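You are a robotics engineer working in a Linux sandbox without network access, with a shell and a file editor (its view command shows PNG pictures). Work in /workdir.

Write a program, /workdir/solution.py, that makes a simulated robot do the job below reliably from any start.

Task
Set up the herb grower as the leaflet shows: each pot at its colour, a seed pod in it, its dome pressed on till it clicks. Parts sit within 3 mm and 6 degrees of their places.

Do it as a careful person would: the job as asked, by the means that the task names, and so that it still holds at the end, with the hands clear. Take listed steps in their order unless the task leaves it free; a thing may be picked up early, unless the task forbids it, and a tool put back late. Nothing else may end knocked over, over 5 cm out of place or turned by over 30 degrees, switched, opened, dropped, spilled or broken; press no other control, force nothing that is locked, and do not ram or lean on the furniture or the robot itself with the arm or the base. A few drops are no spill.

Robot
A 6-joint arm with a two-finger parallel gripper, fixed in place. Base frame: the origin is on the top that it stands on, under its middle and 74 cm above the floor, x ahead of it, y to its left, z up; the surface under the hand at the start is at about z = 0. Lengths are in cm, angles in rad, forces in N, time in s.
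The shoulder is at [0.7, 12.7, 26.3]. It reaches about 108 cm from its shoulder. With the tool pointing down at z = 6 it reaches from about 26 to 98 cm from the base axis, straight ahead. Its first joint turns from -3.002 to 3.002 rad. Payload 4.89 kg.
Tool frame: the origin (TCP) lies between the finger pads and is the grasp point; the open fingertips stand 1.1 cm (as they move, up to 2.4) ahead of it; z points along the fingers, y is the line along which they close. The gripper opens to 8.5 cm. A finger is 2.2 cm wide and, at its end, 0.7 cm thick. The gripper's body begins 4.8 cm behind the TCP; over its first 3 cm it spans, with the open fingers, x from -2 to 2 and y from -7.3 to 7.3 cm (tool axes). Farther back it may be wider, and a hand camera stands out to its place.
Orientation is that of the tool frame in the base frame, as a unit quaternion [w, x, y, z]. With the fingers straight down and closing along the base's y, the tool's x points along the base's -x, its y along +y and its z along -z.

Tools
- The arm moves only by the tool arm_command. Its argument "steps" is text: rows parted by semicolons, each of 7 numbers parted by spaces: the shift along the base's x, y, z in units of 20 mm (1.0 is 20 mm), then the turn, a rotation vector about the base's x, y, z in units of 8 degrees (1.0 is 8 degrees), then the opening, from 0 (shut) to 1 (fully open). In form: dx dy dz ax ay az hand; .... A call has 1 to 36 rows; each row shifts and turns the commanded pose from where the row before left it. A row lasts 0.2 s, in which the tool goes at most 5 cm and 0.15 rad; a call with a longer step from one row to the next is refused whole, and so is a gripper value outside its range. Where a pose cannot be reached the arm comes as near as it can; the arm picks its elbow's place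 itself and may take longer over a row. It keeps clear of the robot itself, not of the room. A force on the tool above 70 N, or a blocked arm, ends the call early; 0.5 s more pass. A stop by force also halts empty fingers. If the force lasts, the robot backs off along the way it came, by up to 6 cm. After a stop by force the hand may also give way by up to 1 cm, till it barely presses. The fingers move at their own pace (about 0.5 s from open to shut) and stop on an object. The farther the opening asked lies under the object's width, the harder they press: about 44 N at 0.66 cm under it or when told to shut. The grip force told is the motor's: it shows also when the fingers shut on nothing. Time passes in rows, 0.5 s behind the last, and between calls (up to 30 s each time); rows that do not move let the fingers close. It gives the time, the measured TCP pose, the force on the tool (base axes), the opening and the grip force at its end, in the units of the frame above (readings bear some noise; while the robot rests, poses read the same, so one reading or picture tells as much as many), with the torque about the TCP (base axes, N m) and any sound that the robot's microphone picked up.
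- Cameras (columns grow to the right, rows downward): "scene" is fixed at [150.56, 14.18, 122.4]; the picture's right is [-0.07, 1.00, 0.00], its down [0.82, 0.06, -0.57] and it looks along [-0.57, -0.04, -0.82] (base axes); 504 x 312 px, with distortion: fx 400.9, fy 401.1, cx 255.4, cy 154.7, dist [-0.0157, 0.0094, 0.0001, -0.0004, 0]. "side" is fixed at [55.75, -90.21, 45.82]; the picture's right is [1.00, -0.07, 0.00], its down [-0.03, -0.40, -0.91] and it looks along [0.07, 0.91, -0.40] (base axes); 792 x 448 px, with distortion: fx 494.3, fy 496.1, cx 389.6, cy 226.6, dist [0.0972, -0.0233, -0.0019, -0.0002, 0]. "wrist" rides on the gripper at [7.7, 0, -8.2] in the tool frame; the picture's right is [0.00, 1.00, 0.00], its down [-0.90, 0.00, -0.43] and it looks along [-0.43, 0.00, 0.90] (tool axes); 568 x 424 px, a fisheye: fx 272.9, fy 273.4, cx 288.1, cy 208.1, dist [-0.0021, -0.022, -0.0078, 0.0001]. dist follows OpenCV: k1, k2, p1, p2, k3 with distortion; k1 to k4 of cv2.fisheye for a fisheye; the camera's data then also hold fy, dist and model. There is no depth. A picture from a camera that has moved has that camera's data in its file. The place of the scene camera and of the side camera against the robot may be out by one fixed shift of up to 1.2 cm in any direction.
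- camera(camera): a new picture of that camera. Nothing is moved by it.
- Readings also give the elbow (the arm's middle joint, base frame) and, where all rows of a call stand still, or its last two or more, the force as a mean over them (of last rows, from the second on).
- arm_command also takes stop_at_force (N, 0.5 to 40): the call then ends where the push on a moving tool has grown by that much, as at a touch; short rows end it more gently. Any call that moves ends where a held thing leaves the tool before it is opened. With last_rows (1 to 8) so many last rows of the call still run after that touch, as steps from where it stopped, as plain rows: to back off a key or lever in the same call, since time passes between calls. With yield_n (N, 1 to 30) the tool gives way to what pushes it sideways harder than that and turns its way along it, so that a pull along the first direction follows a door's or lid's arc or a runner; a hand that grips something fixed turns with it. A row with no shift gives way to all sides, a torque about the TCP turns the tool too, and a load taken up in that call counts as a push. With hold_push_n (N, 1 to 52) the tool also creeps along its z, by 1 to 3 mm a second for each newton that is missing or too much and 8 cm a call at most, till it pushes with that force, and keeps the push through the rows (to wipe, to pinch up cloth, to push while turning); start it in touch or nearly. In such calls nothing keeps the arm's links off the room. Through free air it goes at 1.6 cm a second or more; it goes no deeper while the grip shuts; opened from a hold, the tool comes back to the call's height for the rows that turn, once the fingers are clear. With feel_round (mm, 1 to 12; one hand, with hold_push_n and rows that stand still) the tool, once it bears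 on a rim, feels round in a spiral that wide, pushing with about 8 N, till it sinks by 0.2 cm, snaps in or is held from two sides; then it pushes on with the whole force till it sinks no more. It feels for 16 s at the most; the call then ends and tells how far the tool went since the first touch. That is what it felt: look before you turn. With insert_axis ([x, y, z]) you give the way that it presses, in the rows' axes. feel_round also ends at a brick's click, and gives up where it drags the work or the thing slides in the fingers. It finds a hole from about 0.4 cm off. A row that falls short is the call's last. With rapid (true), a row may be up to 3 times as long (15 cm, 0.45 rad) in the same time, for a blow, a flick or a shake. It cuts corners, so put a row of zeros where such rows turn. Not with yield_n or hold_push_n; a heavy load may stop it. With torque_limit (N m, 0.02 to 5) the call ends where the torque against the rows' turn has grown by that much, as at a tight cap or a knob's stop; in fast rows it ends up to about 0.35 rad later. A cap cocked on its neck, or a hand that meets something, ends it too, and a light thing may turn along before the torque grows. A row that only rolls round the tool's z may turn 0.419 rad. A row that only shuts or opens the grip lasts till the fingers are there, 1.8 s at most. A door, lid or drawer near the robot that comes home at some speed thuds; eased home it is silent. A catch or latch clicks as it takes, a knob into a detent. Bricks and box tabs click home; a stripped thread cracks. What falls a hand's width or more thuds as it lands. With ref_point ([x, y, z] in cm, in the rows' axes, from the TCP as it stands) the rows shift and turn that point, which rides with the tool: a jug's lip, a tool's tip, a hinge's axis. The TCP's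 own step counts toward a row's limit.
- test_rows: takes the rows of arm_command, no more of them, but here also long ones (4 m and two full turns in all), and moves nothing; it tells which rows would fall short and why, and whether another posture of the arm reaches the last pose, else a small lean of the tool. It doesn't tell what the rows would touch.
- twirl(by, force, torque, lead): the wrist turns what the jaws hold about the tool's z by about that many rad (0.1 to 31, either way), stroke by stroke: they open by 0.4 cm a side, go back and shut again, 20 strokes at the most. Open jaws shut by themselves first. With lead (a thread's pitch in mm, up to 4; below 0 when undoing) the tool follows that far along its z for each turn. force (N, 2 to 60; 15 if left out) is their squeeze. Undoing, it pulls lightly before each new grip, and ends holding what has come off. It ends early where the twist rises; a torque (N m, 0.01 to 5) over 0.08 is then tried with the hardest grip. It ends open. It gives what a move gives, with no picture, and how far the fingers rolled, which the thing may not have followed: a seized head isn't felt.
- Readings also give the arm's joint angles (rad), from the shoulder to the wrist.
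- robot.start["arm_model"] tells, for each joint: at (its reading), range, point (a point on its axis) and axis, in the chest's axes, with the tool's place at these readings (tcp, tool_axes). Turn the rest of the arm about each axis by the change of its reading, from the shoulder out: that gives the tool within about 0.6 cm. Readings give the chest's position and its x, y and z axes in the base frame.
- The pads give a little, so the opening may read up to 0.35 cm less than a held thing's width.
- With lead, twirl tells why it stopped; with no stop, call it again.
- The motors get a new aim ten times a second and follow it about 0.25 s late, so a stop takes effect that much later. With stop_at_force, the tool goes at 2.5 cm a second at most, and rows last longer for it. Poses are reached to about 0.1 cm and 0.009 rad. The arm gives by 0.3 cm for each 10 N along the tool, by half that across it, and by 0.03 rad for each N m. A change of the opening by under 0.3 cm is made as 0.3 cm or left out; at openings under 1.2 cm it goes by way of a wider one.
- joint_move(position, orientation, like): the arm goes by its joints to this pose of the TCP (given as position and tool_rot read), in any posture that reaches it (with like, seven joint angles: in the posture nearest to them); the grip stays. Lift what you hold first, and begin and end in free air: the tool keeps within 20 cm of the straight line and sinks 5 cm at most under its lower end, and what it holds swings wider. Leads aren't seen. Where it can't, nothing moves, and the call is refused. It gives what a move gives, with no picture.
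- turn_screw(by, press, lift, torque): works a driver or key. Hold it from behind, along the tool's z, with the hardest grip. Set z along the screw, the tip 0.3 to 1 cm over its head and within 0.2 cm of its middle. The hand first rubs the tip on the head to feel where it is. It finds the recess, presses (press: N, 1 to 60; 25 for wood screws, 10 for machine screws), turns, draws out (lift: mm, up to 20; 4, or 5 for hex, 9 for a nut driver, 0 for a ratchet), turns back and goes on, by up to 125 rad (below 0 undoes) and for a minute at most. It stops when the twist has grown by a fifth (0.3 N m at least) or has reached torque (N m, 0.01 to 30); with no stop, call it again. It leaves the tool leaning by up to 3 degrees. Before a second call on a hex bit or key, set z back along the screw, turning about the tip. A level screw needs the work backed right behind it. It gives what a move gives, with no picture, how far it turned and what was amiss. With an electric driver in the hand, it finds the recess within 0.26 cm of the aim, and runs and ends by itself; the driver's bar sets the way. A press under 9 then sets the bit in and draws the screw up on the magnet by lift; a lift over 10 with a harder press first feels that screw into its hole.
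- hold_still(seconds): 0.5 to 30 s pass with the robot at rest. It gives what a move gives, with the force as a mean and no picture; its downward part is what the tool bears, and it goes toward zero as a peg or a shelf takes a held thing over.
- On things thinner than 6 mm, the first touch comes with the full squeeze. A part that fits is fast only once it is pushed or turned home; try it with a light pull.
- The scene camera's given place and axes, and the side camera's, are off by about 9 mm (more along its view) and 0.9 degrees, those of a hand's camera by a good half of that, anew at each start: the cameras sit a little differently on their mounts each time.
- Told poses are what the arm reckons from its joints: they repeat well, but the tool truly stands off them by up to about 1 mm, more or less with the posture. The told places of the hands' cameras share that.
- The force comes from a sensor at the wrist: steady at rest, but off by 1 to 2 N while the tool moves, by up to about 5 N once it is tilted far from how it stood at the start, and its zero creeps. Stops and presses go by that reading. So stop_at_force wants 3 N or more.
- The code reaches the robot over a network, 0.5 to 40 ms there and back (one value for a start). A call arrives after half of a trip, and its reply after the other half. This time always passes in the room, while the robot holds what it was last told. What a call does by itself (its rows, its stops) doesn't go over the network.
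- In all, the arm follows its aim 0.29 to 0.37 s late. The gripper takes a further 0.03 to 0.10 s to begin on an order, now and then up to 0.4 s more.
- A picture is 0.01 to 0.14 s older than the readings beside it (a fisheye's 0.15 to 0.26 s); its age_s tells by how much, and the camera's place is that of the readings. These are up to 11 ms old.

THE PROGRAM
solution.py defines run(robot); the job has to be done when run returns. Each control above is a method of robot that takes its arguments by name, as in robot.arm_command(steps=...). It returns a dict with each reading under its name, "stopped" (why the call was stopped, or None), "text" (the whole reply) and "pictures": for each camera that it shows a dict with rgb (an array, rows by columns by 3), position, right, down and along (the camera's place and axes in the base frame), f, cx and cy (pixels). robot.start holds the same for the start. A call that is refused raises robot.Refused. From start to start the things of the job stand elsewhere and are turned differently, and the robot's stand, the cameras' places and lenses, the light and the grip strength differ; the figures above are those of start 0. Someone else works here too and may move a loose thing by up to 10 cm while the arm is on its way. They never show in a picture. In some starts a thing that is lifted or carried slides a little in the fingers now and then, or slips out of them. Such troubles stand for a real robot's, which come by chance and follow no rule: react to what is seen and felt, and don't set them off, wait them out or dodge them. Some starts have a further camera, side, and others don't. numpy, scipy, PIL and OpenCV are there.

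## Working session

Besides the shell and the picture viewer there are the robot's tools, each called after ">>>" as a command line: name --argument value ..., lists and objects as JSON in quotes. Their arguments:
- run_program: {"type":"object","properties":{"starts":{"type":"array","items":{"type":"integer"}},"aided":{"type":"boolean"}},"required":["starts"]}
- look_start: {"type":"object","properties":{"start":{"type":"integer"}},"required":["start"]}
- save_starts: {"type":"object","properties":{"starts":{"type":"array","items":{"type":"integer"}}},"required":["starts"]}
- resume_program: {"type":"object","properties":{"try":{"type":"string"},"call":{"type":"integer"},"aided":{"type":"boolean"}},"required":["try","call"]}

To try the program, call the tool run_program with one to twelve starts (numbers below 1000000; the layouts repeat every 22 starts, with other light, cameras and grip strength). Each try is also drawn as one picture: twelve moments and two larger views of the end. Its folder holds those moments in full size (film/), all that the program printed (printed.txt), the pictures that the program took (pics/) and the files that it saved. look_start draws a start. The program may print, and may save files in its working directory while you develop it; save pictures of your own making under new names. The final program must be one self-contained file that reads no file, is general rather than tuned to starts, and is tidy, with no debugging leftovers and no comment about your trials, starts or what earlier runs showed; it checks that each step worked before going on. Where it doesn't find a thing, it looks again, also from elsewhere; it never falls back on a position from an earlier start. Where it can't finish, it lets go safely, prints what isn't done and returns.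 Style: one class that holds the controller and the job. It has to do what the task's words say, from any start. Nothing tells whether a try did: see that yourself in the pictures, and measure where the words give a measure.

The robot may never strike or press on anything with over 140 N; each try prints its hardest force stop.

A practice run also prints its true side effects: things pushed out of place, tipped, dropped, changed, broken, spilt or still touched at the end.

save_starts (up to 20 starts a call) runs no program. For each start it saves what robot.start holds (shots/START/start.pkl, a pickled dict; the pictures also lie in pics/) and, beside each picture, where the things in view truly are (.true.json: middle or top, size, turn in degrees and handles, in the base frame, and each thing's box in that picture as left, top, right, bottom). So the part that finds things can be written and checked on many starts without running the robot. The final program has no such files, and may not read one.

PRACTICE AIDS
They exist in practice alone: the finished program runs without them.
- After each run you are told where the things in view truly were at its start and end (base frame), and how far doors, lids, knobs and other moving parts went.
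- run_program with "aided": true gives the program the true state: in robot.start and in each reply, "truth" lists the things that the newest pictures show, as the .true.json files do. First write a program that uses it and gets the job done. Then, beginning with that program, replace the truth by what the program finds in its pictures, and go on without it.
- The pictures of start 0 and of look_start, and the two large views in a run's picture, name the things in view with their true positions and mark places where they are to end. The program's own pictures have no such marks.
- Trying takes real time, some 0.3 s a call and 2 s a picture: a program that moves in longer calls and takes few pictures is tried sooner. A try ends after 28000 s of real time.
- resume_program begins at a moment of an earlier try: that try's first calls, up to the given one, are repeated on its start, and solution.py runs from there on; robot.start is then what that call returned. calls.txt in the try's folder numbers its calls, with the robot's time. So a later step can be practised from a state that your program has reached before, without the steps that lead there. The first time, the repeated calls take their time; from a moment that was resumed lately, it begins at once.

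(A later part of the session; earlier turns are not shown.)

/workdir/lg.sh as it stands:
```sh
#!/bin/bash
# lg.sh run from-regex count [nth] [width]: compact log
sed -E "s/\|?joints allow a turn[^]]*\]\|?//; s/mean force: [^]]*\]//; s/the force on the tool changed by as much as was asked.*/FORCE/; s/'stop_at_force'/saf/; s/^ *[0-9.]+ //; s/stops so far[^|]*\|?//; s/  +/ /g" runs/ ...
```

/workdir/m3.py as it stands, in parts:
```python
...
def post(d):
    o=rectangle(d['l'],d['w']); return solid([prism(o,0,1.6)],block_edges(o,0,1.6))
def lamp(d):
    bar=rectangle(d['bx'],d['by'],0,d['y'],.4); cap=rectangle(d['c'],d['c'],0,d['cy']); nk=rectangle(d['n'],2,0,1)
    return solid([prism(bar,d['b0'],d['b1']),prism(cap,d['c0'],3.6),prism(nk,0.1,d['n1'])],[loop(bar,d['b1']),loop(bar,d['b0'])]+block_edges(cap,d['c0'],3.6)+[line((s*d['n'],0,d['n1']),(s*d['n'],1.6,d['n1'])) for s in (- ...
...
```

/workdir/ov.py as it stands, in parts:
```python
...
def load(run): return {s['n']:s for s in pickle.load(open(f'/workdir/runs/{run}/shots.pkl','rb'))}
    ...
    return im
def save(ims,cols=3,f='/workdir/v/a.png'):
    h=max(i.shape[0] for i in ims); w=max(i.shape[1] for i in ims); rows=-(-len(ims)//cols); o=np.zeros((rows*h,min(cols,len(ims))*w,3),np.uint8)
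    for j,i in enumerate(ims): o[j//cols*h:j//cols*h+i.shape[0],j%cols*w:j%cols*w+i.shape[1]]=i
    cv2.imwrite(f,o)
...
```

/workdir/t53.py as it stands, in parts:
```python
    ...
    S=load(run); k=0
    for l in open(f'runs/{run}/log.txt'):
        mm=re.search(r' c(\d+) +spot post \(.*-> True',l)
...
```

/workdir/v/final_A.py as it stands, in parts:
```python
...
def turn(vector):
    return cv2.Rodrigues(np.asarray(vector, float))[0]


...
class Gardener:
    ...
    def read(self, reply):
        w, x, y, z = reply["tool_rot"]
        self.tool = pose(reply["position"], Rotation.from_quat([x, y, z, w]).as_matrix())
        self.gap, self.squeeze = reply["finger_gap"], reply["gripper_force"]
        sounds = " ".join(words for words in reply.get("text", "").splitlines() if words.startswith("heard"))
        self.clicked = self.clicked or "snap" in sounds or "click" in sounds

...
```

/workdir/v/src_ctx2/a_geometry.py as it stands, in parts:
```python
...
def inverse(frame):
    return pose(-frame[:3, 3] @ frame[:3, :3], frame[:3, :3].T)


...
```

View /workdir/runs/026_start462/film.png

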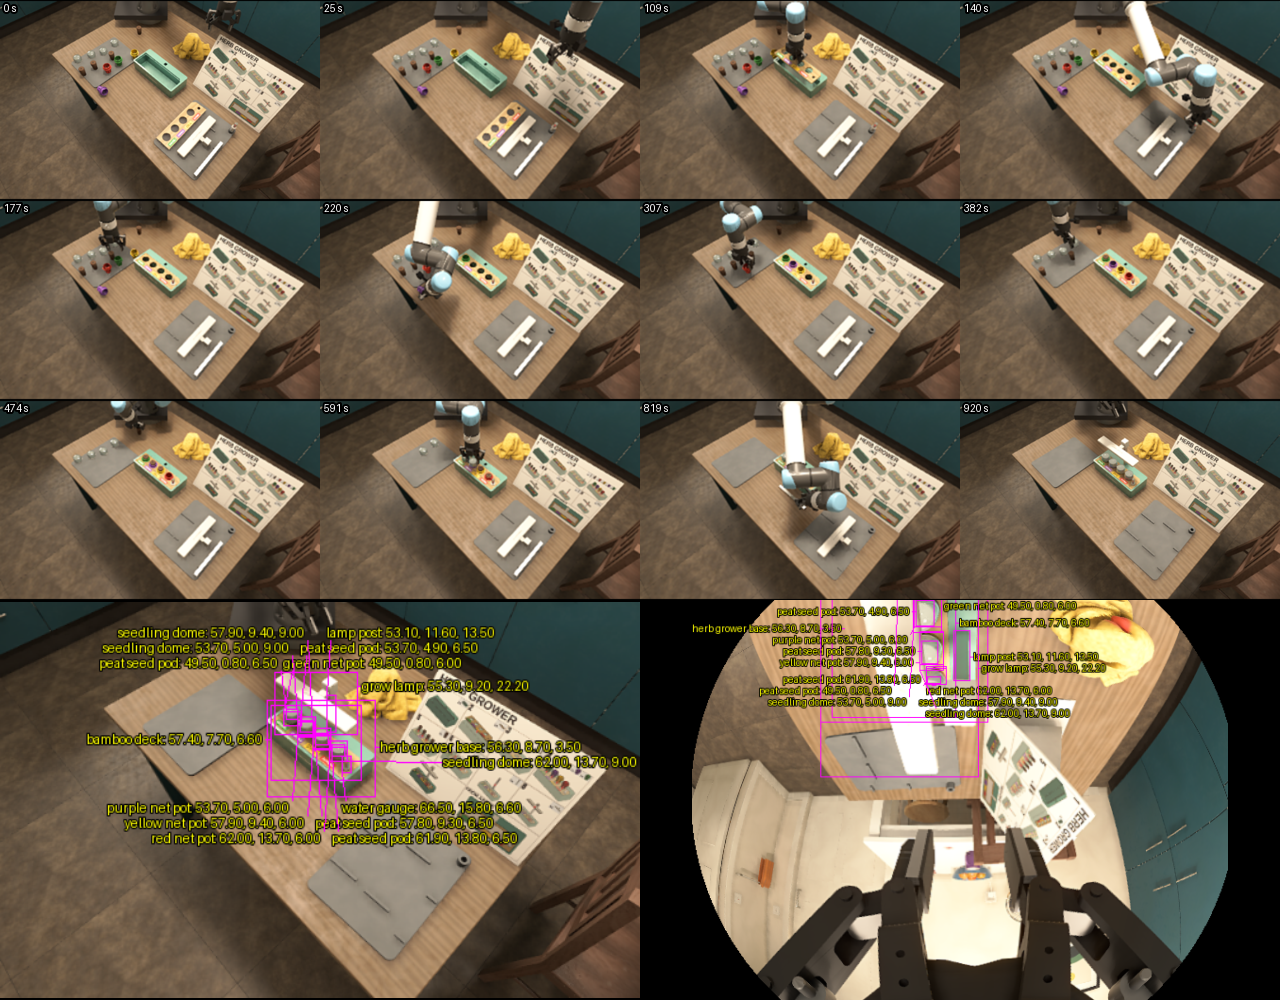

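```bash
cd /workdir && cat > t54.py <<'E'
import numpy as np
# base x y yaw | deck | gauge | pots g p y r | pods | post | lamp   (true ends as printed)
D={462:"56.3 8.7 45 57.4 7.7 66.5 15.8 49.5 .8 53.7 5 57.9 9.4 62 13.7 49.5 .8 53.7 4.9 57.8 9.3 61.9 13.8 53.1 11.6 55.3 9.2",
463:"44.7 -1 -41 43.7 -2.2 52.4 -10.9 36.3 5.3 40.8 1.4 45.3 -2.6 49.8 -6.6 36.4 5.3 40.8 1.4 45.2 -2.6 49.7 -6.6 47.5 2.3 45.4 -.2",
465:"49.7 2.2 148 50.5 3.5 40.6 10.6 59 -2.7 53.9 .5 48.8 3.6 43.7 6.8 59.1 -2.8 53.9 .3 48.9 3.5 43.8 6.8 47.4 -1.6 49.1 1.2",
466:"52.8 5.8 -64 51.4 5.1 55.9 -6.3 47.6 14.9 50.2 9.6 52.7 4.1 55.4 -1.4 47.5 15 50.3 9.4 52.6 4.1 55.4 -1.4 56.7 7.9 53.6 6.6",
469:"55.5 9 51 56.6 8 64.9 17 49.3 .4 53.2 5 56.9 9.8 60.7 14.4 49.3 .4 53.3 4.9 57 9.7 60.8 14.4 52.1 11.8 54.6 9.8",
471:"51.7 12.3 -122 50.3 13.1 43.2 3.1 56.6 21.5 53.5 16.5 50.3 11.4 47 6.3 56.6 21.5 53.4 16.5 50.5 11.4 46.8 6.4 55.5 10.1 52.7 11.9",
475:"48.7 .9 45 49.7 -.2 58.9 7.9 41.8 -7.1 46 -2.9 50.2 1.4 54.4 5.8 41.7 -7.2 46 -2.9 50.2 1.4 54.4 5.7 45.5 3.9 47.8 1.6",
476:"47.9 -1.9 40 48.8 -3.1 58.7 4.2 40.3 -9.3 44.9 -5.4 49.5 -1.4 54 2.3 40.2 -9.3 44.8 -5.4 49.5 -1.2 53.9 2.3 45 1.4 47.2 -1.1",
479:"56.3 7.6 41 57.3 6.5 67.1 13.9 48.8 .2 53.4 4.1 58 8.1 62.5 12 48.7 .1 53.3 3.9 57.8 8.1 62.5 11.8 53.4 10.8 55.3 8.2",
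480:"55.3 8.9 47 56.4 7.9 65.3 16.4 48.8 .7 52.9 5.2 56.8 9.6 61 14 48.8 .7 52.8 5.1 56.7 9.4 60.9 13.9 52.1 11.9 54.5 9.7",
481:"57.7 7.9 50 58.8 6.9 67.4 15.7 51.5 -.5 55.2 4 59.2 8.6 63 13.2 51.4 -.6 55.2 4.1 59 8.5 63 13.1 54.3 10.8 56.8 8.6",
483:"50.1 .9 41 51.1 -.2 60.8 7.2 42.7 -6.5 47.2 -2.6 51.7 1.4 56.1 5.4 42.7 -6.5 47.1 -2.7 51.6 1.3 56.1 5.3 47.2 4.2 49.3 1.8"}
for k,s in D.items():
    v=np.array(s.split(),float); b,a=v[:2],np.radians(v[2]); R=np.array([[np.cos(a),-np.sin(a)],[np.sin(a),np.cos(a)]])
    P=(v[3:].reshape(-1,2)-b)@R
    pots=np.array([(-10.5+6*i,-.7) for i in range(4)])
    n=np.linalg.norm
    print(k,'deck %.2f gauge %.2f pots %.2f pods-in-pot %.2f'%(n(P[0]-(0,-1.5)),n(P[1]-(12.2,-2.3)),n(P[2:6]-pots,axis=1).max(),n(P[6:10]-P[2:6],axis=1).max()),'post',(P[10]-(0,4.6)).round(2),'lamp',(P[11]-(0,1.555)).round(2),'lamp-post',(P[11]-P[10]-(0,-3.045)).round(2))
E
python3 t54.py; python3 - <<'E'
import cv2,glob,numpy as np
ims=[]
for d in sorted(glob.glob('/workdir/runs/026_*')):
    f=sorted(glob.glob(d+'/film/11_*.png'))[0]; im=cv2.imread(f)
    h,w=im.shape[:2]; s=w/504
    c=im[int(10*s):int(165*s),int(165*s):int(330*s)]
    c=cv2.resize(c,(440,413),interpolation=cv2.INTER_CUBIC); cv2.putText(c,d[-3:],(5,22),0,.7,(0,255,255),2); ims.append(c)
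print(im.shape)
cv2.imwrite('/workdir/v/a.png',np.vstack([np.hstack(ims[i:i+4]) for i in (0,4,8)]))
E
ls start0/pics; python3 -c "
import json,glob
for f in glob.glob('/workdir/shots/0/pics/*true.json')[:1]:
    d=json.load(open(f)); print(str(d)[:1500])"
```

```text
462 deck 0.07 gauge 0.11 pots 0.22 pods-in-pot 0.14 post [-0.21 -0.29] lamp [-0.35 -0.49] lamp-post [-0.14 -0.21]
463 deck 0.07 gauge 0.16 pots 0.18 pods-in-pot 0.10 post [-0.05 -0.27] lamp [ 0.   -0.49] lamp-post [ 0.06 -0.22]
465 deck 0.03 gauge 0.03 pots 0.09 pods-in-pot 0.20 post [-0.06 -0.16] lamp [-0.02 -0.39] lamp-post [ 0.04 -0.23]
466 deck 0.07 gauge 0.22 pots 0.16 pods-in-pot 0.22 post [-0.18 -0.17] lamp [-0.37 -0.49] lamp-post [-0.19 -0.31]
469 deck 0.09 gauge 0.07 pots 0.14 pods-in-pot 0.14 post [ 0.04 -0.2 ] lamp [ 0.06 -0.35] lamp-post [ 0.02 -0.16]
471 deck 0.13 gauge 0.11 pots 0.13 pods-in-pot 0.22 post [-0.15 -0.21] lamp [-0.19 -0.49] lamp-post [-0.04 -0.28]
475 deck 0.07 gauge 0.05 pots 0.13 pods-in-pot 0.14 post [-0.14 -0.22] lamp [-0.14 -0.42] lamp-post [-0.   -0.21]
476 deck 0.08 gauge 0.03 pots 0.13 pods-in-pot 0.20 post [-0.1  -0.21] lamp [-0.02 -0.49] lamp-post [ 0.08 -0.28]
479 deck 0.04 gauge 0.09 pots 0.12 pods-in-pot 0.22 post [-0.09 -0.28] lamp [-0.36 -0.45] lamp-post [-0.27 -0.16]
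480 deck 0.02 gauge 0.15 pots 0.17 pods-in-pot 0.22 post [ 0.01 -0.21] lamp [ 0.04 -0.42] lamp-post [ 0.03 -0.21]
481 deck 0.06 gauge 0.12 pots 0.14 pods-in-pot 0.22 post [ 0.04 -0.13] lamp [-0.04 -0.42] lamp-post [-0.08 -0.28]
483 deck 0.04 gauge 0.04 pots 0.16 pods-in-pot 0.14 post [-0.02 -0.21] lamp [-0.01 -0.35] lamp-post [ 0.01 -0.14]
(400, 640, 3)
000_scene.json
000_scene.png
000_side.json
000_side.png
000_wrist.json
000_wrist.png
{'time_s': 0.0, 'things': [{'name': 'herb grower base', 'centre': [56.3, 8.7, 3.5], 'size': [30.0, 13.0, 7.0], 'yaw': 45.0, 'tilt': 0, 'foot_top_z': [0.0, 7.0], 'box': [100, 158, 268, 322]}, {'name': 'bamboo deck', 'centre': [86.7, 20.3, 2.0], 'size': [28.2, 8.2, 0.8], 'yaw': 138.0, 'tilt': 0, 'foot_top_z': [1.6, 2.4], 'box': [210, 312, 311, 374]}, {'name': 'water gauge', 'centre': [90.1, 43.9, 5.4], 'size': [2.2, 2.2, 9.2], 'yaw': -132.0, 'tilt': 0, 'foot_top_z': [0.8, 10.0], 'box': [347, 353, 362, 380]}, {'name': 'green net pot', 'centre': [48.1, -15.5, 3.4], 'size': [4.7, 4.7, 5.2], 'yaw': -135.0, 'tilt': 0, 'foot_top_z': [0.8, 6.0], 'box': [61, 194, 86, 221]}, {'name': 'peat seed pod', 'centre': [44.1, -20.0, 3.5], 'size': [3.3, 3.3, 5.4], 'yaw': -52.0, 'tilt': 0, 'foot_top_z': [0.8, 6.2], 'box': [45, 178, 68, 201]}, {'name': 'purple net pot', 'centre': [67.8, -22.2, 2.1], 'size': [4.7, 4.7, 5.2], 'yaw': 133.0, 'tilt': 75, 'foot_top_z': [-1.7, 5.9], 'box': [76, 263, 99, 291]}, {'name': 'peat seed pod', 'centre': [56.2, -34.8, 3.5], 'size': [3.3, 3.3, 5.4], 'yaw': 124.0, 'tilt': 0, 'foot_top_z': [0.8, 6.2], 'box': [30, 227, 49, 249]}, {'name': 'yellow net pot', 'centre': [42.6, -6.6, 3.4], 'size': [4.7, 4.7, 5.2], 'yaw': 10.0, 'tilt': 0, 'foot_top_z': [0.8, 6.0], 'box': [81, 164, 112, 194]}, {'name': 'peat seed pod', 'centre': [20.4, -5.6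, 2.7], 'size': [3.3, 3.3, 5.4], 'yaw': 6.0, 'tilt': 0, 'foot_top_z': [0.0, 5.4], 'box': [71, 36, 111, 73]}, {'name': 'red net pot', 'cen
```

View /workdir/v/a.png

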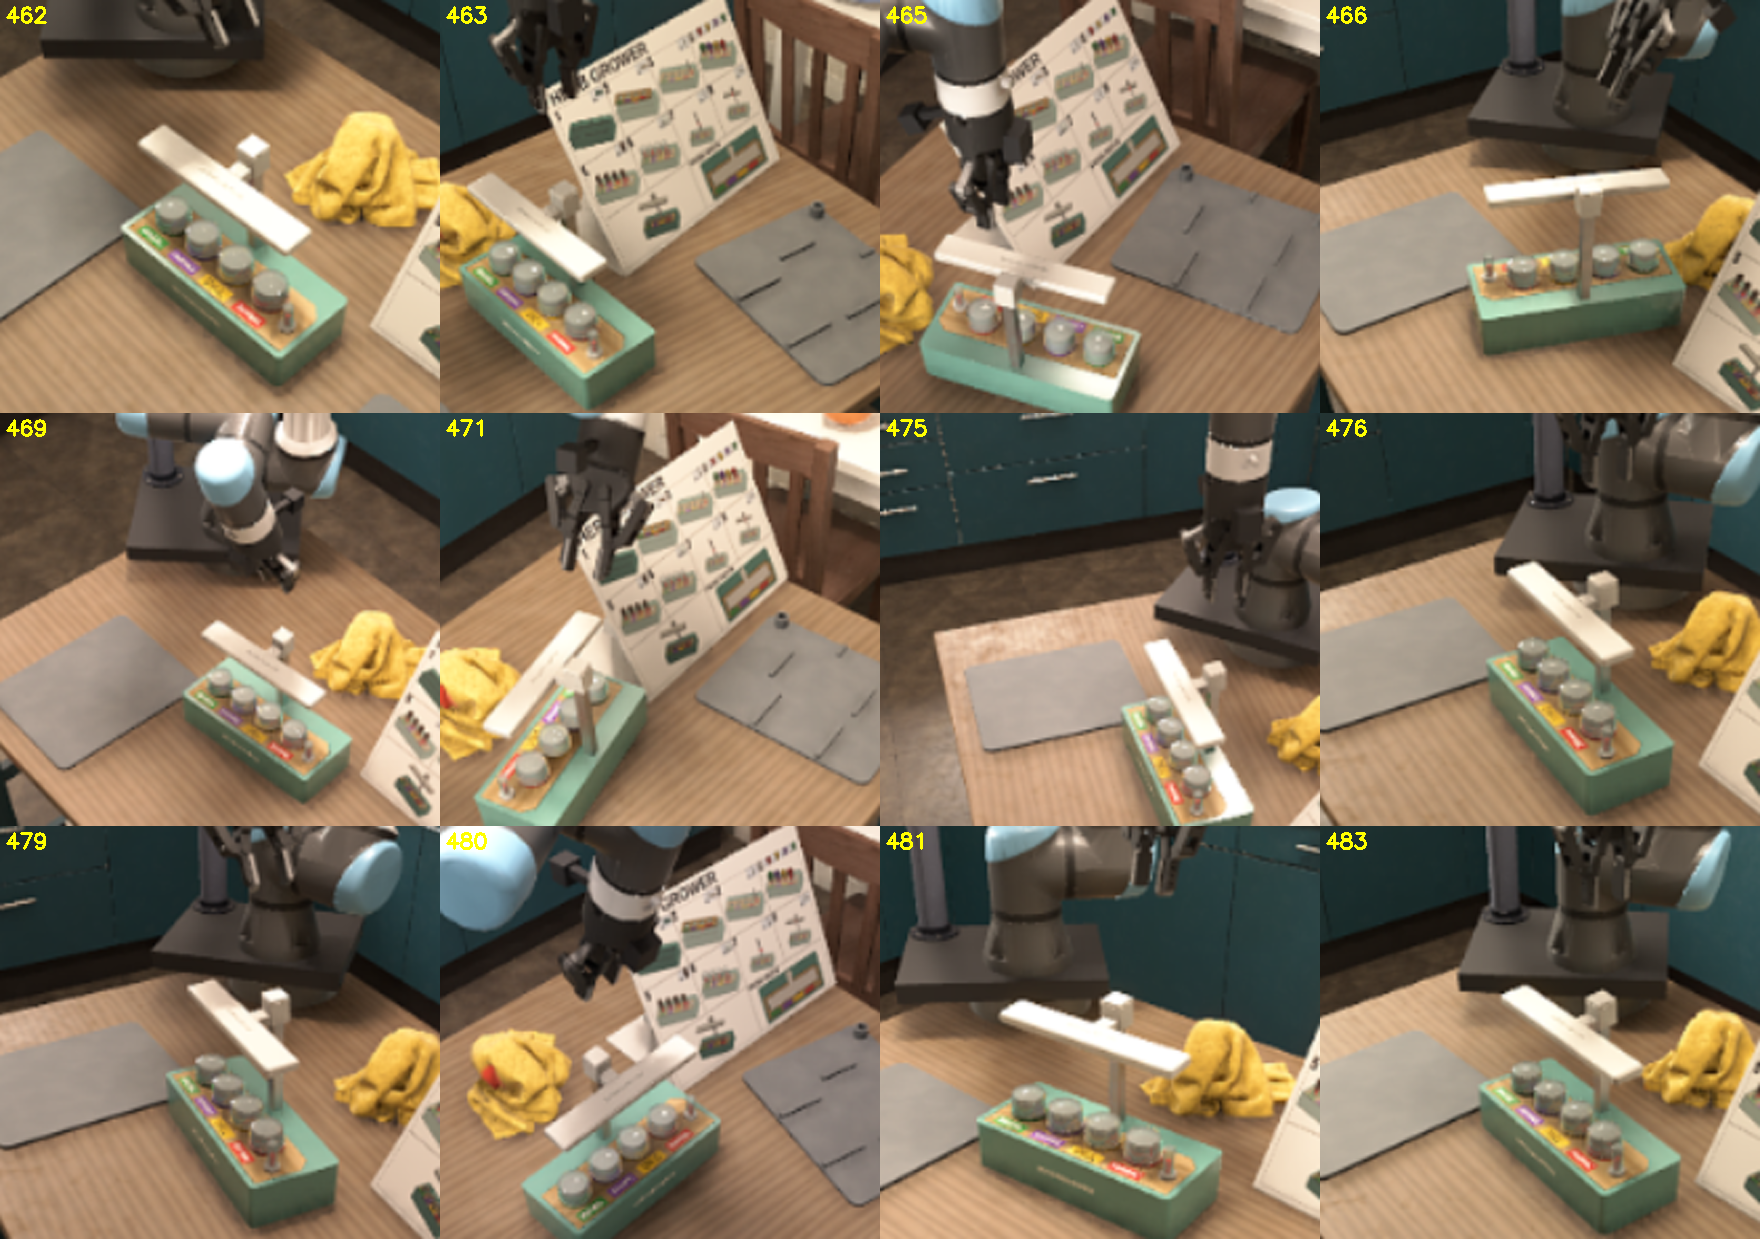

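```bash
cd /workdir && head -50 x1.py x2.py x.py | cut -c1-220; cat mkexp.py | cut -c1-250; ls runs | cut -d_ -f1 | uniq -c | tr '\n' ' '; for r in 025_start442 025_start446; do ./lg.sh $r '>> install lamp' 70 1 200 | grep -v "note base\|note seat f"; done
```

```text
==> x1.py <==
def exp(g,truth):
    g.follow([shifted(g.tool,6*Z)])
    g.opening=0.0
    down=axes(-Z,heading(np.radians(45+90+180)))
    for c in [(41.8,-5.8),(46.1,-1.7),(50.2,2.7),(54.55,6.9)]:
        goal=pose((*c,10.8+2.45+1),down)
        _w('dome',c,g.travel(goal))
        for f in (4,10,16,22,28,34,40):
            g.follow([shifted(g.tool,-2*Z)],0.2,stop_at_force=f)
            g.picture()
            _w(f,[ (t['centre'],t['tilt']) for t in _state['truth'] if t['name'].startswith('seedl')])
            if f>4 and 'snap' in g.reply['text']: break
        g.follow([g.tool]*10,hold_push_n=50)
        g.follow([shifted(g.tool,3*Z)])
    goal=pose((45.6,5.4,23.5+2.45+1),axes(-Z,heading(np.radians(45+180))))
    _w('post',g.travel(goal))
    for f in (4,20,40):
        g.follow([shifted(g.tool,-2*Z)],0.2,stop_at_force=f)
    g.follow([g.tool]*10,hold_push_n=50)
    g.follow([shifted(g.tool,3*Z)])
    g.picture()
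    _w([ (t['centre'],t['tilt']) for t in _state['truth'] if t['name'].startswith('lamp')])

==> x2.py <==
def exp(g,truth):
    g.follow([shifted(g.tool,6*Z)])
    down=axes(-Z,heading(np.radians(45+90+180)))
    g.travel(pose((58,-5,22),down))
    def cmd(rows,label):
        p0=g.tool.copy()
        g.read(g.robot.r.arm_command(steps=';'.join('%.5f %.5f %.5f 0 0 0 0.3'%tuple(np.array(r)/2) for r in rows)))
        p1=g.tool.copy()
        g.read(g.robot.r.hold_still(seconds=0.5))
        _w(label,'%d rows'%len(rows),np.sum(rows,0)*10,'->',(p1[:3,3]-p0[:3,3])*10,'then',(g.tool[:3,3]-p1[:3,3])*10,'rot mrad',turn_vector(g.tool[:3,:3]@p0[:3,:3].T)*1000)
    for k in range(3): cmd([(0,0,0)],'zero')
    for k in range(6): cmd([(0.03,0,0)],'x+')
    for k in range(6): cmd([(-0.03,0,0)],'x-')
    for k in range(6): cmd([(0,0.03,0)],'y+')
    for k in range(6): cmd([(0,-0.03,0)],'y-')
    for k in range(8): cmd([(0,0,-0.05)]*2,'z-')
    for k in range(3):
        cmd([(0,0,1)],'up'); cmd([(0,0,-0.1)]*10,'down')
    for k in range(3):
        cmd([(0,0,1)]+[(0,0,-0.1)]*10,'updown')

==> x.py <==
def show(g):
    g.picture()
    print([(t['name'][:9],t['centre'],t['yaw'],t['tilt']) for t in _state['truth'] if t['name'][:4] in('herb','lamp','grow')])
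def exp(g,truth):
    lamp=g.known('lamp')[0]; show(g)
    top=apply(lamp.pose,(*LAMP_CAP,3.6))+(fingertip(0)+.7)*Z
    g.opening=0; R=axes(-Z,g.tool[:3,0])
    g.follow([pose(top+5*Z,R)]); g.follow([pose(top,R)],1)
    for f in (5,20,35):
        g.follow([shifted(g.tool,-2.5*Z)],.15,stop_at_force=f); print(f,g.tool[:3,3])
    g.follow([g.tool]*12,hold_push_n=52); print(g.tool[:3,3],g.clicked); show(g)
    g.follow([shifted(g.tool,6*Z)],1); show(g)
    g.look_at(apply(g.base.pose,(0,3,18)),(1.5,-1.5,.8,-.8),1.1,30,count=2); show(g)
    # the leaflet
    L=g.known('leaflet')[0]; c=apply(L.pose,(6,7,13)); n=L.pose[:3,:3]@unit([0,-27,14.5])
    for off in (0,):
        eye=pose(c+24*n,axes(-n,L.pose[:3,0])); goal=eye@inverse(g.camera_in_tool)
        for spin in (0,np.pi,np.pi/2,-np.pi/2):
            goal=eye@pose(rotation=turn(Z*spin))@inverse(g.camera_in_tool)
            if g.clearance([goal],g.carried())>2 and g.travel(goal): g.picture(); print('leaflet',spin); break
"""mkexp.py RUN CALL experiment.py : solution.py for resume_program; the experiment defines exp(g, truth)"""
import sys,pickle,base64,glob,zlib,re,numpy as np
run,call,exp=sys.argv[1],int(sys.argv[2]),sys.argv[3]
n=int(run.split('start')[1])
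st=pickle.load(open(f'shots/{n%22}/start.pkl','rb'))
st={k:v for k,v in st.items() if k not in('truth','text')}
w=dict(st['pictures']['wrist']); w['rgb']=np.zeros_like(w['rgb']); st['pictures']={'wrist':w}
shot=[s for s in pickle.load(open(f'runs/{run}/shots.pkl','rb')) if s['call']<=call][-1]
blob=base64.b64encode(zlib.compress(pickle.dumps((st,shot['mount'],shot['things'],shot['truth'])))).decode()
src=''.join(open(f).read() for f in sorted(glob.glob('src/*.py')))+open('dev.py').read()+open(exp).read()+f'''
def run(robot):
    import base64,zlib
    st,mount,things,truth=pickle.loads(zlib.decompress(base64.b64decode("{blob}")))
    p=_Proxy(robot); now=p.start; p.start=st
    g=Gardener(p); g.mount=mount; g.read(now if 'position' in now else p.hold_still(seconds=0.5)); g.opening=g.gap
    g.things=[thing(g.kinds[n],P) for n,P in things if n!='heap']; g.base=g.things[0]; g.built=[g.base]
    try: exp(g,truth)
    except Exception: _w(traceback.format_exc()); print(traceback.format_exc()[-400:])
'''
open('solution.py','w').write(src)
      1 003       1 004       1 005       1 006       1 007       1 008      11 009      11 010       4 011       1 012       1 013       4 014       6 015       4 016       1 017      12 018       1 019       1 020      10 021      12 022      12 023      12 024      12 025      12 026 c522 >> install lamp post<45.58 5.52 3.50 tilt0.1 yaw44.8> (-0.00,-3.10,17.00)
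c522 >> take plan(lamp<87.01 22.44 1.73 tilt0.9 yaw-43.8> c-1.57 lean0 <89.11 24.63 5.71 tilt179.1 yaw136.2>)
c523 . 17 [89.10 24.54 12.71] F [-0.20 0.70 -0.40] gap 4.39 0.00 
c525 track lamp<87.10 22.46 1.60 tilt0.2 yaw-43.6> (pic117) -> True TRUE[87.1, 22.4, 3.4] y-44.0 t0 err[0.04 0.11 -0.00]
c526 . 9 {saf: 5} [89.21 24.69 8.49] F [-0.10 0.60 0.00] gap 4.39 0.10 
c528 track lamp<87.12 22.46 1.60 tilt0.2 yaw-43.6> (pic117,pic118) -> True TRUE[87.1, 22.4, 3.4] y-44.0 t0 err[0.05 0.11 0.00]
c529 . 10 {saf: 5} [89.24 24.73 5.47] F [0.20 0.40 0.00] gap 4.39 0.20 
c530 . 2 [89.24 24.73 5.49] F [0.00 0.60 -0.20] gap 2.81 39.90 
c531 . 5 [89.22 24.74 9.00] F [-0.10 0.30 -2.30] gap 2.81 40.80 
c532 . 36 [45.50 5.47 32.36] F [0.40 0.90 -2.40] gap 2.81 40.00 
c534 note held fit0.70<47.70 3.32 28.50 tilt0.4 yaw44.5> <47.71 3.29 28.48 tilt0.2 yaw44.8>
c534 track_held pic119 (0,0.40,0.80,1.30,..7) -> None TRUE[47.7, 3.3, 30.3] y44.0 t1 err[-0.05 0.07 -0.00] in_hand<-0.03 -3.07 3.85 tilt179.7 yaw-179.7>
c535 . 10 {saf: 4} [45.51 5.27 28.15] F [0.10 1.00 -0.90] gap 2.81 40.50 
c537 note held fit0.78<47.71 3.16 24.32 tilt0.4 yaw44.5> <47.72 3.15 24.31 tilt0.4 yaw44.6>
c537 track_held pic120 (0,0.40,0.80,1.30,..7) -> None TRUE[47.7, 3.1, 26.1] y45.0 t0 err[-0.04 0.10 0.02] in_hand<-0.03 -3.05 3.84 tilt179.5 yaw-179.7>
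c538 . 4 {saf: 6} [45.51 5.31 27.94] F [-0.20 0.70 -1.30] gap 2.81 40.30 
c539 . 5 {saf: 6} [45.50 5.32 27.98] F [0.50 0.50 -1.60] gap 2.81 40.00 
c540 . 4 {saf: 6} [45.59 5.29 27.98] F [0.30 0.40 -1.70] gap 2.81 40.30 
c541 . 12 {saf: 4} [45.61 5.33 26.54] F [-0.20 0.90 -1.30] gap 2.81 40.40 
c542 . 17 {saf: 10} [45.52 5.38 24.40] F [0.30 1.00 0.20] gap 2.81 40.20 stopped in row 16: FORCE
c542 note height 0.04 [0.00 0.00 0.00]
c543 . 2 [45.52 5.26 24.40] F [0.20 0.70 -1.40] gap 3.70 0.20 
c544 . 4 [45.48 5.26 30.39] F [0.10 0.60 -1.20] gap 3.70 0.10 
c546 note seated fit0.60<47.92 3.09 20.49 tilt2.8 yaw45.4> <47.70 3.21 20.50 tilt0.1 yaw44.7> 0.52
c546 seated lamp<47.75 3.21 20.50 tilt0.1 yaw44.6> lamp -> True TRUE[48.0, 2.9, 22.2] y45.0 t3 err[-0.29 0.35 0.10]
c547 . 2 [45.46 5.30 38.39] F [0.20 0.10 -0.90] gap 3.70 0.10 
c466 >> install lamp post<54.99 11.71 3.50 tilt0.1 yaw43.2> (-0.00,-3.10,17.00)
c466 >> take plan(lamp<90.39 27.55 1.73 tilt0.6 yaw-47.1> c-1.06 lean-12 <92.41 29.87 5.86 tilt167.9 yaw132.7>)
c467 . 16 [91.31 30.88 12.72] F [-0.40 -0.40 -0.60] gap 4.36 0.10 
c469 track lamp<90.41 27.59 1.60 tilt0.2 yaw-47.1> (pic99) -> True TRUE[90.3, 27.6, 3.4] y-47.0 t0 err[0.15 0.03 0.00]
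c470 . 9 {saf: 5} [92.06 30.37 8.61] F [-0.90 -0.30 -0.40] gap 4.36 0.00 
c472 track lamp<90.38 27.60 1.61 tilt0.4 yaw-47.1> (pic99,pic100) -> True TRUE[90.3, 27.6, 3.4] y-47.0 t0 err[0.12 0.05 0.00]
c473 . 10 {saf: 5} [92.47 30.06 5.75] F [-0.50 0.10 -0.20] gap 4.36 0.20 
c474 . 2 [92.48 30.07 5.79] F [0.20 0.00 0.80] gap 2.80 34.10 
c475 . 5 [92.47 30.06 9.24] F [-0.40 -0.60 -2.40] gap 2.80 33.40 
c476 . 34 [54.62 11.54 32.65] F [-0.50 -0.30 -1.80] gap 2.80 33.80 
c478 note held fit0.53<57.07 9.50 28.54 tilt0.7 yaw43.0> <57.03 9.52 28.50 tilt0.3 yaw43.0>
c478 track_held pic101 (0,0.40,0.80,1.30,..7) -> None TRUE[57.0, 9.6, 30.3] y43.0 t2 err[0.02 -0.05 0.04] in_hand<0.49 -3.15 4.12 tilt167.8 yaw-179.9>
c479 . 10 {saf: 4} [54.62 11.36 28.47] F [-0.60 -0.60 -1.10] gap 2.80 34.60 
c481 note held fit0.54<57.05 9.38 24.35 tilt0.4 yaw43.5> <57.05 9.38 24.33 tilt0.2 yaw43.6>
c481 track_held pic102 (0,0.40,0.80,1.30,..7) -> None TRUE[56.9, 9.4, 26.1] y44.0 t1 err[0.10 0.02 0.05] in_hand<0.48 -3.15 4.10 tilt167.8 yaw-179.9>
c482 . 4 {saf: 6} [54.59 11.34 28.22] F [-0.80 -0.20 -1.50] gap 2.80 33.70 
c483 . 5 {saf: 6} [54.68 11.40 28.24] F [-0.30 -0.30 -1.70] gap 2.80 33.80 
c484 . 5 {saf: 6} [54.56 11.40 28.23] F [-0.70 -0.60 -1.00] gap 2.80 33.90 
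c485 . 12 {saf: 4} [54.70 11.40 26.81] F [-0.40 -0.60 -1.30] gap 2.80 33.60 
c486 . 17 {saf: 10} [54.68 11.43 24.76] F [-0.50 -0.40 0.50] gap 2.80 33.40 stopped in row 16: FORCE
c486 note height 0.12 [0.00 0.00 0.00]
c487 . 2 [54.68 11.43 24.75] F [-0.10 -1.00 -0.60] gap 3.56 0.10 
c488 . 4 [53.72 10.51 30.61] F [-0.50 -0.20 -0.50] gap 3.56 0.10 
c490 note seated fit0.64<57.22 9.20 20.48 tilt2.5 yaw43.7> <57.03 9.35 20.51 tilt0.1 yaw43.0> 0.33
c490 seated lamp<57.11 9.29 20.51 tilt0.1 yaw43.2> lamp -> True TRUE[57.2, 9.1, 22.2] y43.0 t3 err[-0.13 0.24 0.11]
c491 . 2 [53.76 10.47 38.51] F [-0.40 -0.50 -0.90] gap 3.56 0.10 
```

View /workdir/start0/pics/000_scene.png

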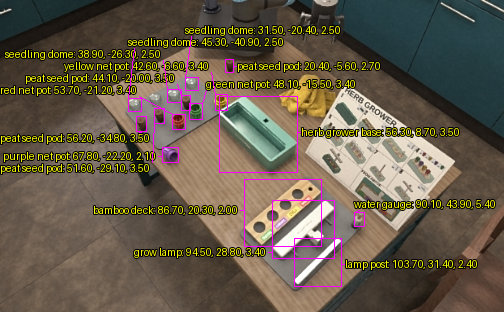

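```bash
cd /workdir && cat > t55.py <<'E'
from st import *
import glob,re
def rel(T):
    b=[t for t in T if t['name'].startswith('herb')]; out={}
    for key in ('lamp post','grow l'):
        t=[t for t in T if t['name'].startswith(key)]
        if t and b:
            R=turn(Z*np.radians(b[0]['yaw'])); out[key]=((np.array(t[0]['centre'])-b[0]['centre'])@R)[:2]-((0,4.6) if key[0]=='l' else (0,1.555))
    return out
for run in sorted(p[5:] for p in glob.glob('runs/02[345]_*')):
    S=load(run); L=open(f'runs/{run}/log.txt').read()
    m=re.findall(r'take plan\(lamp.*? c(\S+) lean(\S+)',L)
    if not m or 'seated lamp' not in L: continue
    ns=sorted(S); held=[n for n in ns if S[n]['held'] and S[n]['held'][0]=='lamp']
    s=S[held[-1]]; a=rel(s['truth']); e=rel(S[ns[-1]]['truth'])
    base=s['things'][0][1]; post=[P for k,P in s['things'] if k=='post'][0]
    tail=L[L.rindex('note seat fit'):]
    P=[np.array(x.split(),float) for x in re.findall(r' \. \d+ .*?\[([-\d. ]+)\] F',tail)]
    path=[((p-P[0])@base[:3,:3])[0].round(2) for p in P[:-1]]
    cap=(inverse(base)@s['tool']@S[held[-1]]['held'][1]@[0,3.1,0,1])
    top=(inverse(base)@post@[0,0,20,1])
    print(run[2:],'lean',m[-1][1],'close-x %.0f'%abs(s['tool'][:3,1]@base[:3,0]),'post est top',(top[:2]-(0,4.6)).round(2),'before',a.get('lamp post',np.zeros(0)).round(2),'end post',e.get('lamp post',np.zeros(0)).round(2),'lamp',e.get('grow l',np.zeros(0)).round(2),'x path',*path[-5:])
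E
python3 t55.py | cut -c1-200
```

```text
3_start365 lean -12 close-x 1 post est top [-0.03 -0.06] before [-0.07 -0.  ] end post [-0.14 -0.22] lamp [-0.07 -0.49] x path 0.02 -0.03 -0.09 -0.09 -0.15
3_start368 lean 0 close-x 1 post est top [-0.04  0.  ] before [-0.01  0.01] end post [ 0.01 -0.21] lamp [-0.07 -0.44] x path 0.0 -0.05 0.05 0.05 0.02
3_start400 lean -12 close-x 1 post est top [-0.01  0.  ] before [ 0.09 -0.08] end post [ 0.05 -0.17] lamp [-0.01 -0.44] x path -0.01 0.02 -0.03 -0.03 -0.12
3_start401 lean 0 close-x 1 post est top [-0.05  0.02] before [-0.03 -0.07] end post [-0.09 -0.28] lamp [-0.   -0.49] x path -0.06 -0.05 0.02 -0.04 0.01
3_start402 lean -12 close-x 1 post est top [-0.06  0.05] before [0.05 0.  ] end post [-0.01 -0.21] lamp [-0.04 -0.42] x path 0.04 0.08 0.08 -0.0 -0.03
3_start403 lean 24 close-x 1 post est top [ 0.06 -0.09] before [-0.01  0.02] end post [ 0.04 -0.2 ] lamp [ 0.06 -0.35] x path -0.01 0.13 0.17 0.1 0.14
3_start404 lean 0 close-x 1 post est top [-0.01  0.04] before [0.01 0.02] end post [-0.04 -0.2 ] lamp [ 0.02 -0.42] x path -0.05 -0.0 -0.02 -0.09 -0.07
3_start406 lean 12 close-x 1 post est top [-0.06  0.09] before [-0.07 -0.  ] end post [ 0.   -0.22] lamp [-0.07 -0.49] x path 0.0 -0.02 0.06 0.06 0.02
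3_start407 lean 0 close-x 1 post est top [-0.08  0.02] before [0.   0.07] end post [ 0.   -0.22] lamp [ 0.   -0.42] x path 0.1 0.01 0.04 0.03 -0.03
3_start408 lean 0 close-x 1 post est top [ 0.06 -0.03] before [-0.03  0.  ] end post [ 0.05 -0.21] lamp [ 0.08 -0.42] x path -0.04 -0.02 -0.01 -0.01 0.01
3_start410 lean 0 close-x 1 post est top [ 0.01 -0.03] before [-0.05  0.01] end post [-0.1  -0.21] lamp [-0.02 -0.49] x path -0.04 -0.05 0.01 -0.08 -0.04
4_start418 lean -36 close-x 0 post est top [-0.03 -0.06] before [-0.07 -0.  ] end post [-0.14 -0.22] lamp [-0.21 -0.49] x path -0.09 -0.05 -0.1 -0.16 -3.61
4_start419 lean 0 close-x 0 post est top [ 0.02 -0.01] before [-0.03  0.01] end post [-0.05 -0.27] lamp [ 0.   -0.49] x path 0.08 0.06 0.16 0.06 0.04
4_start422 lean -24 close-x 0 post est top [-0.01  0.02] before [0.13 0.01] end post [-0.09 -0.22] lamp [-0.23 -0.44] x path 0.03 0.09 -0.0 -0.04 -2.41
4_start425 lean 24 close-x 1 post est top [-0.05  0.01] before [-0.01  0.02] end post [-0.03 -0.12] lamp [-0.02 -0.42] x path 0.01 0.05 -0.03 -0.03 -0.12
4_start427 lean 36 close-x 0 post est top [0.01 0.  ] before [-0.03 -0.02] end post [-0.15 -0.21] lamp [-0.33 -0.46] x path -0.08 -0.06 -0.1 -0.08 -3.58
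4_start431 lean 0 close-x 0 post est top [ 0.01 -0.1 ] before [-0.07 -0.  ] end post [-0.14 -0.22] lamp [-0.07 -0.49] x path -0.01 0.01 0.0 0.0 -0.11
4_start435 lean -36 close-x 0 post est top [-0.05  0.04] before [0.03 0.01] end post [-0.09 -0.28] lamp [-0.22 -0.44] x path -0.01 -0.01 -0.07 -0.06 -3.65
4_start436 lean 24 close-x 1 post est top [-0.03  0.02] before [-0.05  0.  ] end post [-0.06 -0.28] lamp [-0.03 -0.49] x path 0.08 0.15 0.03 -0.01 -0.01
4_start437 lean 24 close-x 1 post est top [-0.04 -0.  ] before [-0.02  0.09] end post [-0.04 -0.2 ] lamp [-0.04 -0.42] x path 0.04 0.03 0.11 0.04 0.08
5_start442 lean 0 close-x 0 post est top [-0.03  0.01] before [0.   0.07] end post [ 0.   -0.22] lamp [ 0.   -0.42] x path 0.04 0.08 0.06 -0.03 -0.06
5_start443 lean 0 close-x 0 post est top [ 0.03 -0.19] before [-0.03 -0.02] end post [-0.01 -0.24] lamp [ 0.03 -0.47] x path 0.04 0.09 -0.1 -0.02 -0.09
5_start445 lean 0 close-x 0 post est top [-0.04  0.02] before [-0.03 -0.07] end post [-0.09 -0.28] lamp [-0.   -0.49] x path -0.02 0.0 0.11 -0.01 -0.08
5_start446 lean -12 close-x 0 post est top [-0.    0.02] before [0.05 0.  ] end post [-0.01 -0.21] lamp [-0.04 -0.42] x path 0.02 0.12 0.13 0.13 -1.2
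5_start448 lean 0 close-x 0 post est top [-0.09 -0.08] before [-0.05 -0.05] end post [-0.04 -0.2 ] lamp [-0.12 -0.43] x path 0.03 0.02 0.06 0.03 -0.01
5_start450 lean -24 close-x 0 post est top [-0.04  0.02] before [ 0.   -0.07] end post [ 0.   -0.22] lamp [-0.07 -0.49] x path 0.01 0.01 0.01 0.01 -2.33
5_start451 lean 0 close-x 0 post est top [-0.07  0.05] before [0.   0.07] end post [ 0.   -0.22] lamp [-0.07 -0.35] x path 0.03 0.03 0.06 -0.02 -0.02
5_start452 lean 0 close-x 0 post est top [ 0.06 -0.01] before [-0.03  0.  ] end post [-0.02 -0.14] lamp [ 0.08 -0.42] x path -0.03 0.11 0.12 0.04 0.07
5_start454 lean 0 close-x 0 post est top [-0.05 -0.  ] before [-0.05  0.01] end post [-0.1  -0.21] lamp [-0.02 -0.49] x path 0.02 -0.04 0.07 0.0 -0.01
5_start455 lean -12 close-x 0 post est top [ 0.01 -0.02] before [-0.11 -0.  ] end post [-0.1  -0.14] lamp [-0.08 -0.43] x path 0.01 0.06 0.0 0.01 -1.33
5_start456 lean 0 close-x 0 post est top [ 0.03 -0.05] before [-0.01  0.01] end post [ 0.01 -0.21] lamp [ 0.07 -0.48] x path -0.06 -0.05 0.01 0.01 -0.05
5_start460 lean -24 close-x 0 post est top [-0.04  0.05] before [-0.01 -0.  ] end post [-0.22 -0.22] lamp [-0.3  -0.43] x path -0.03 0.03 0.04 0.03 -2.45
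```

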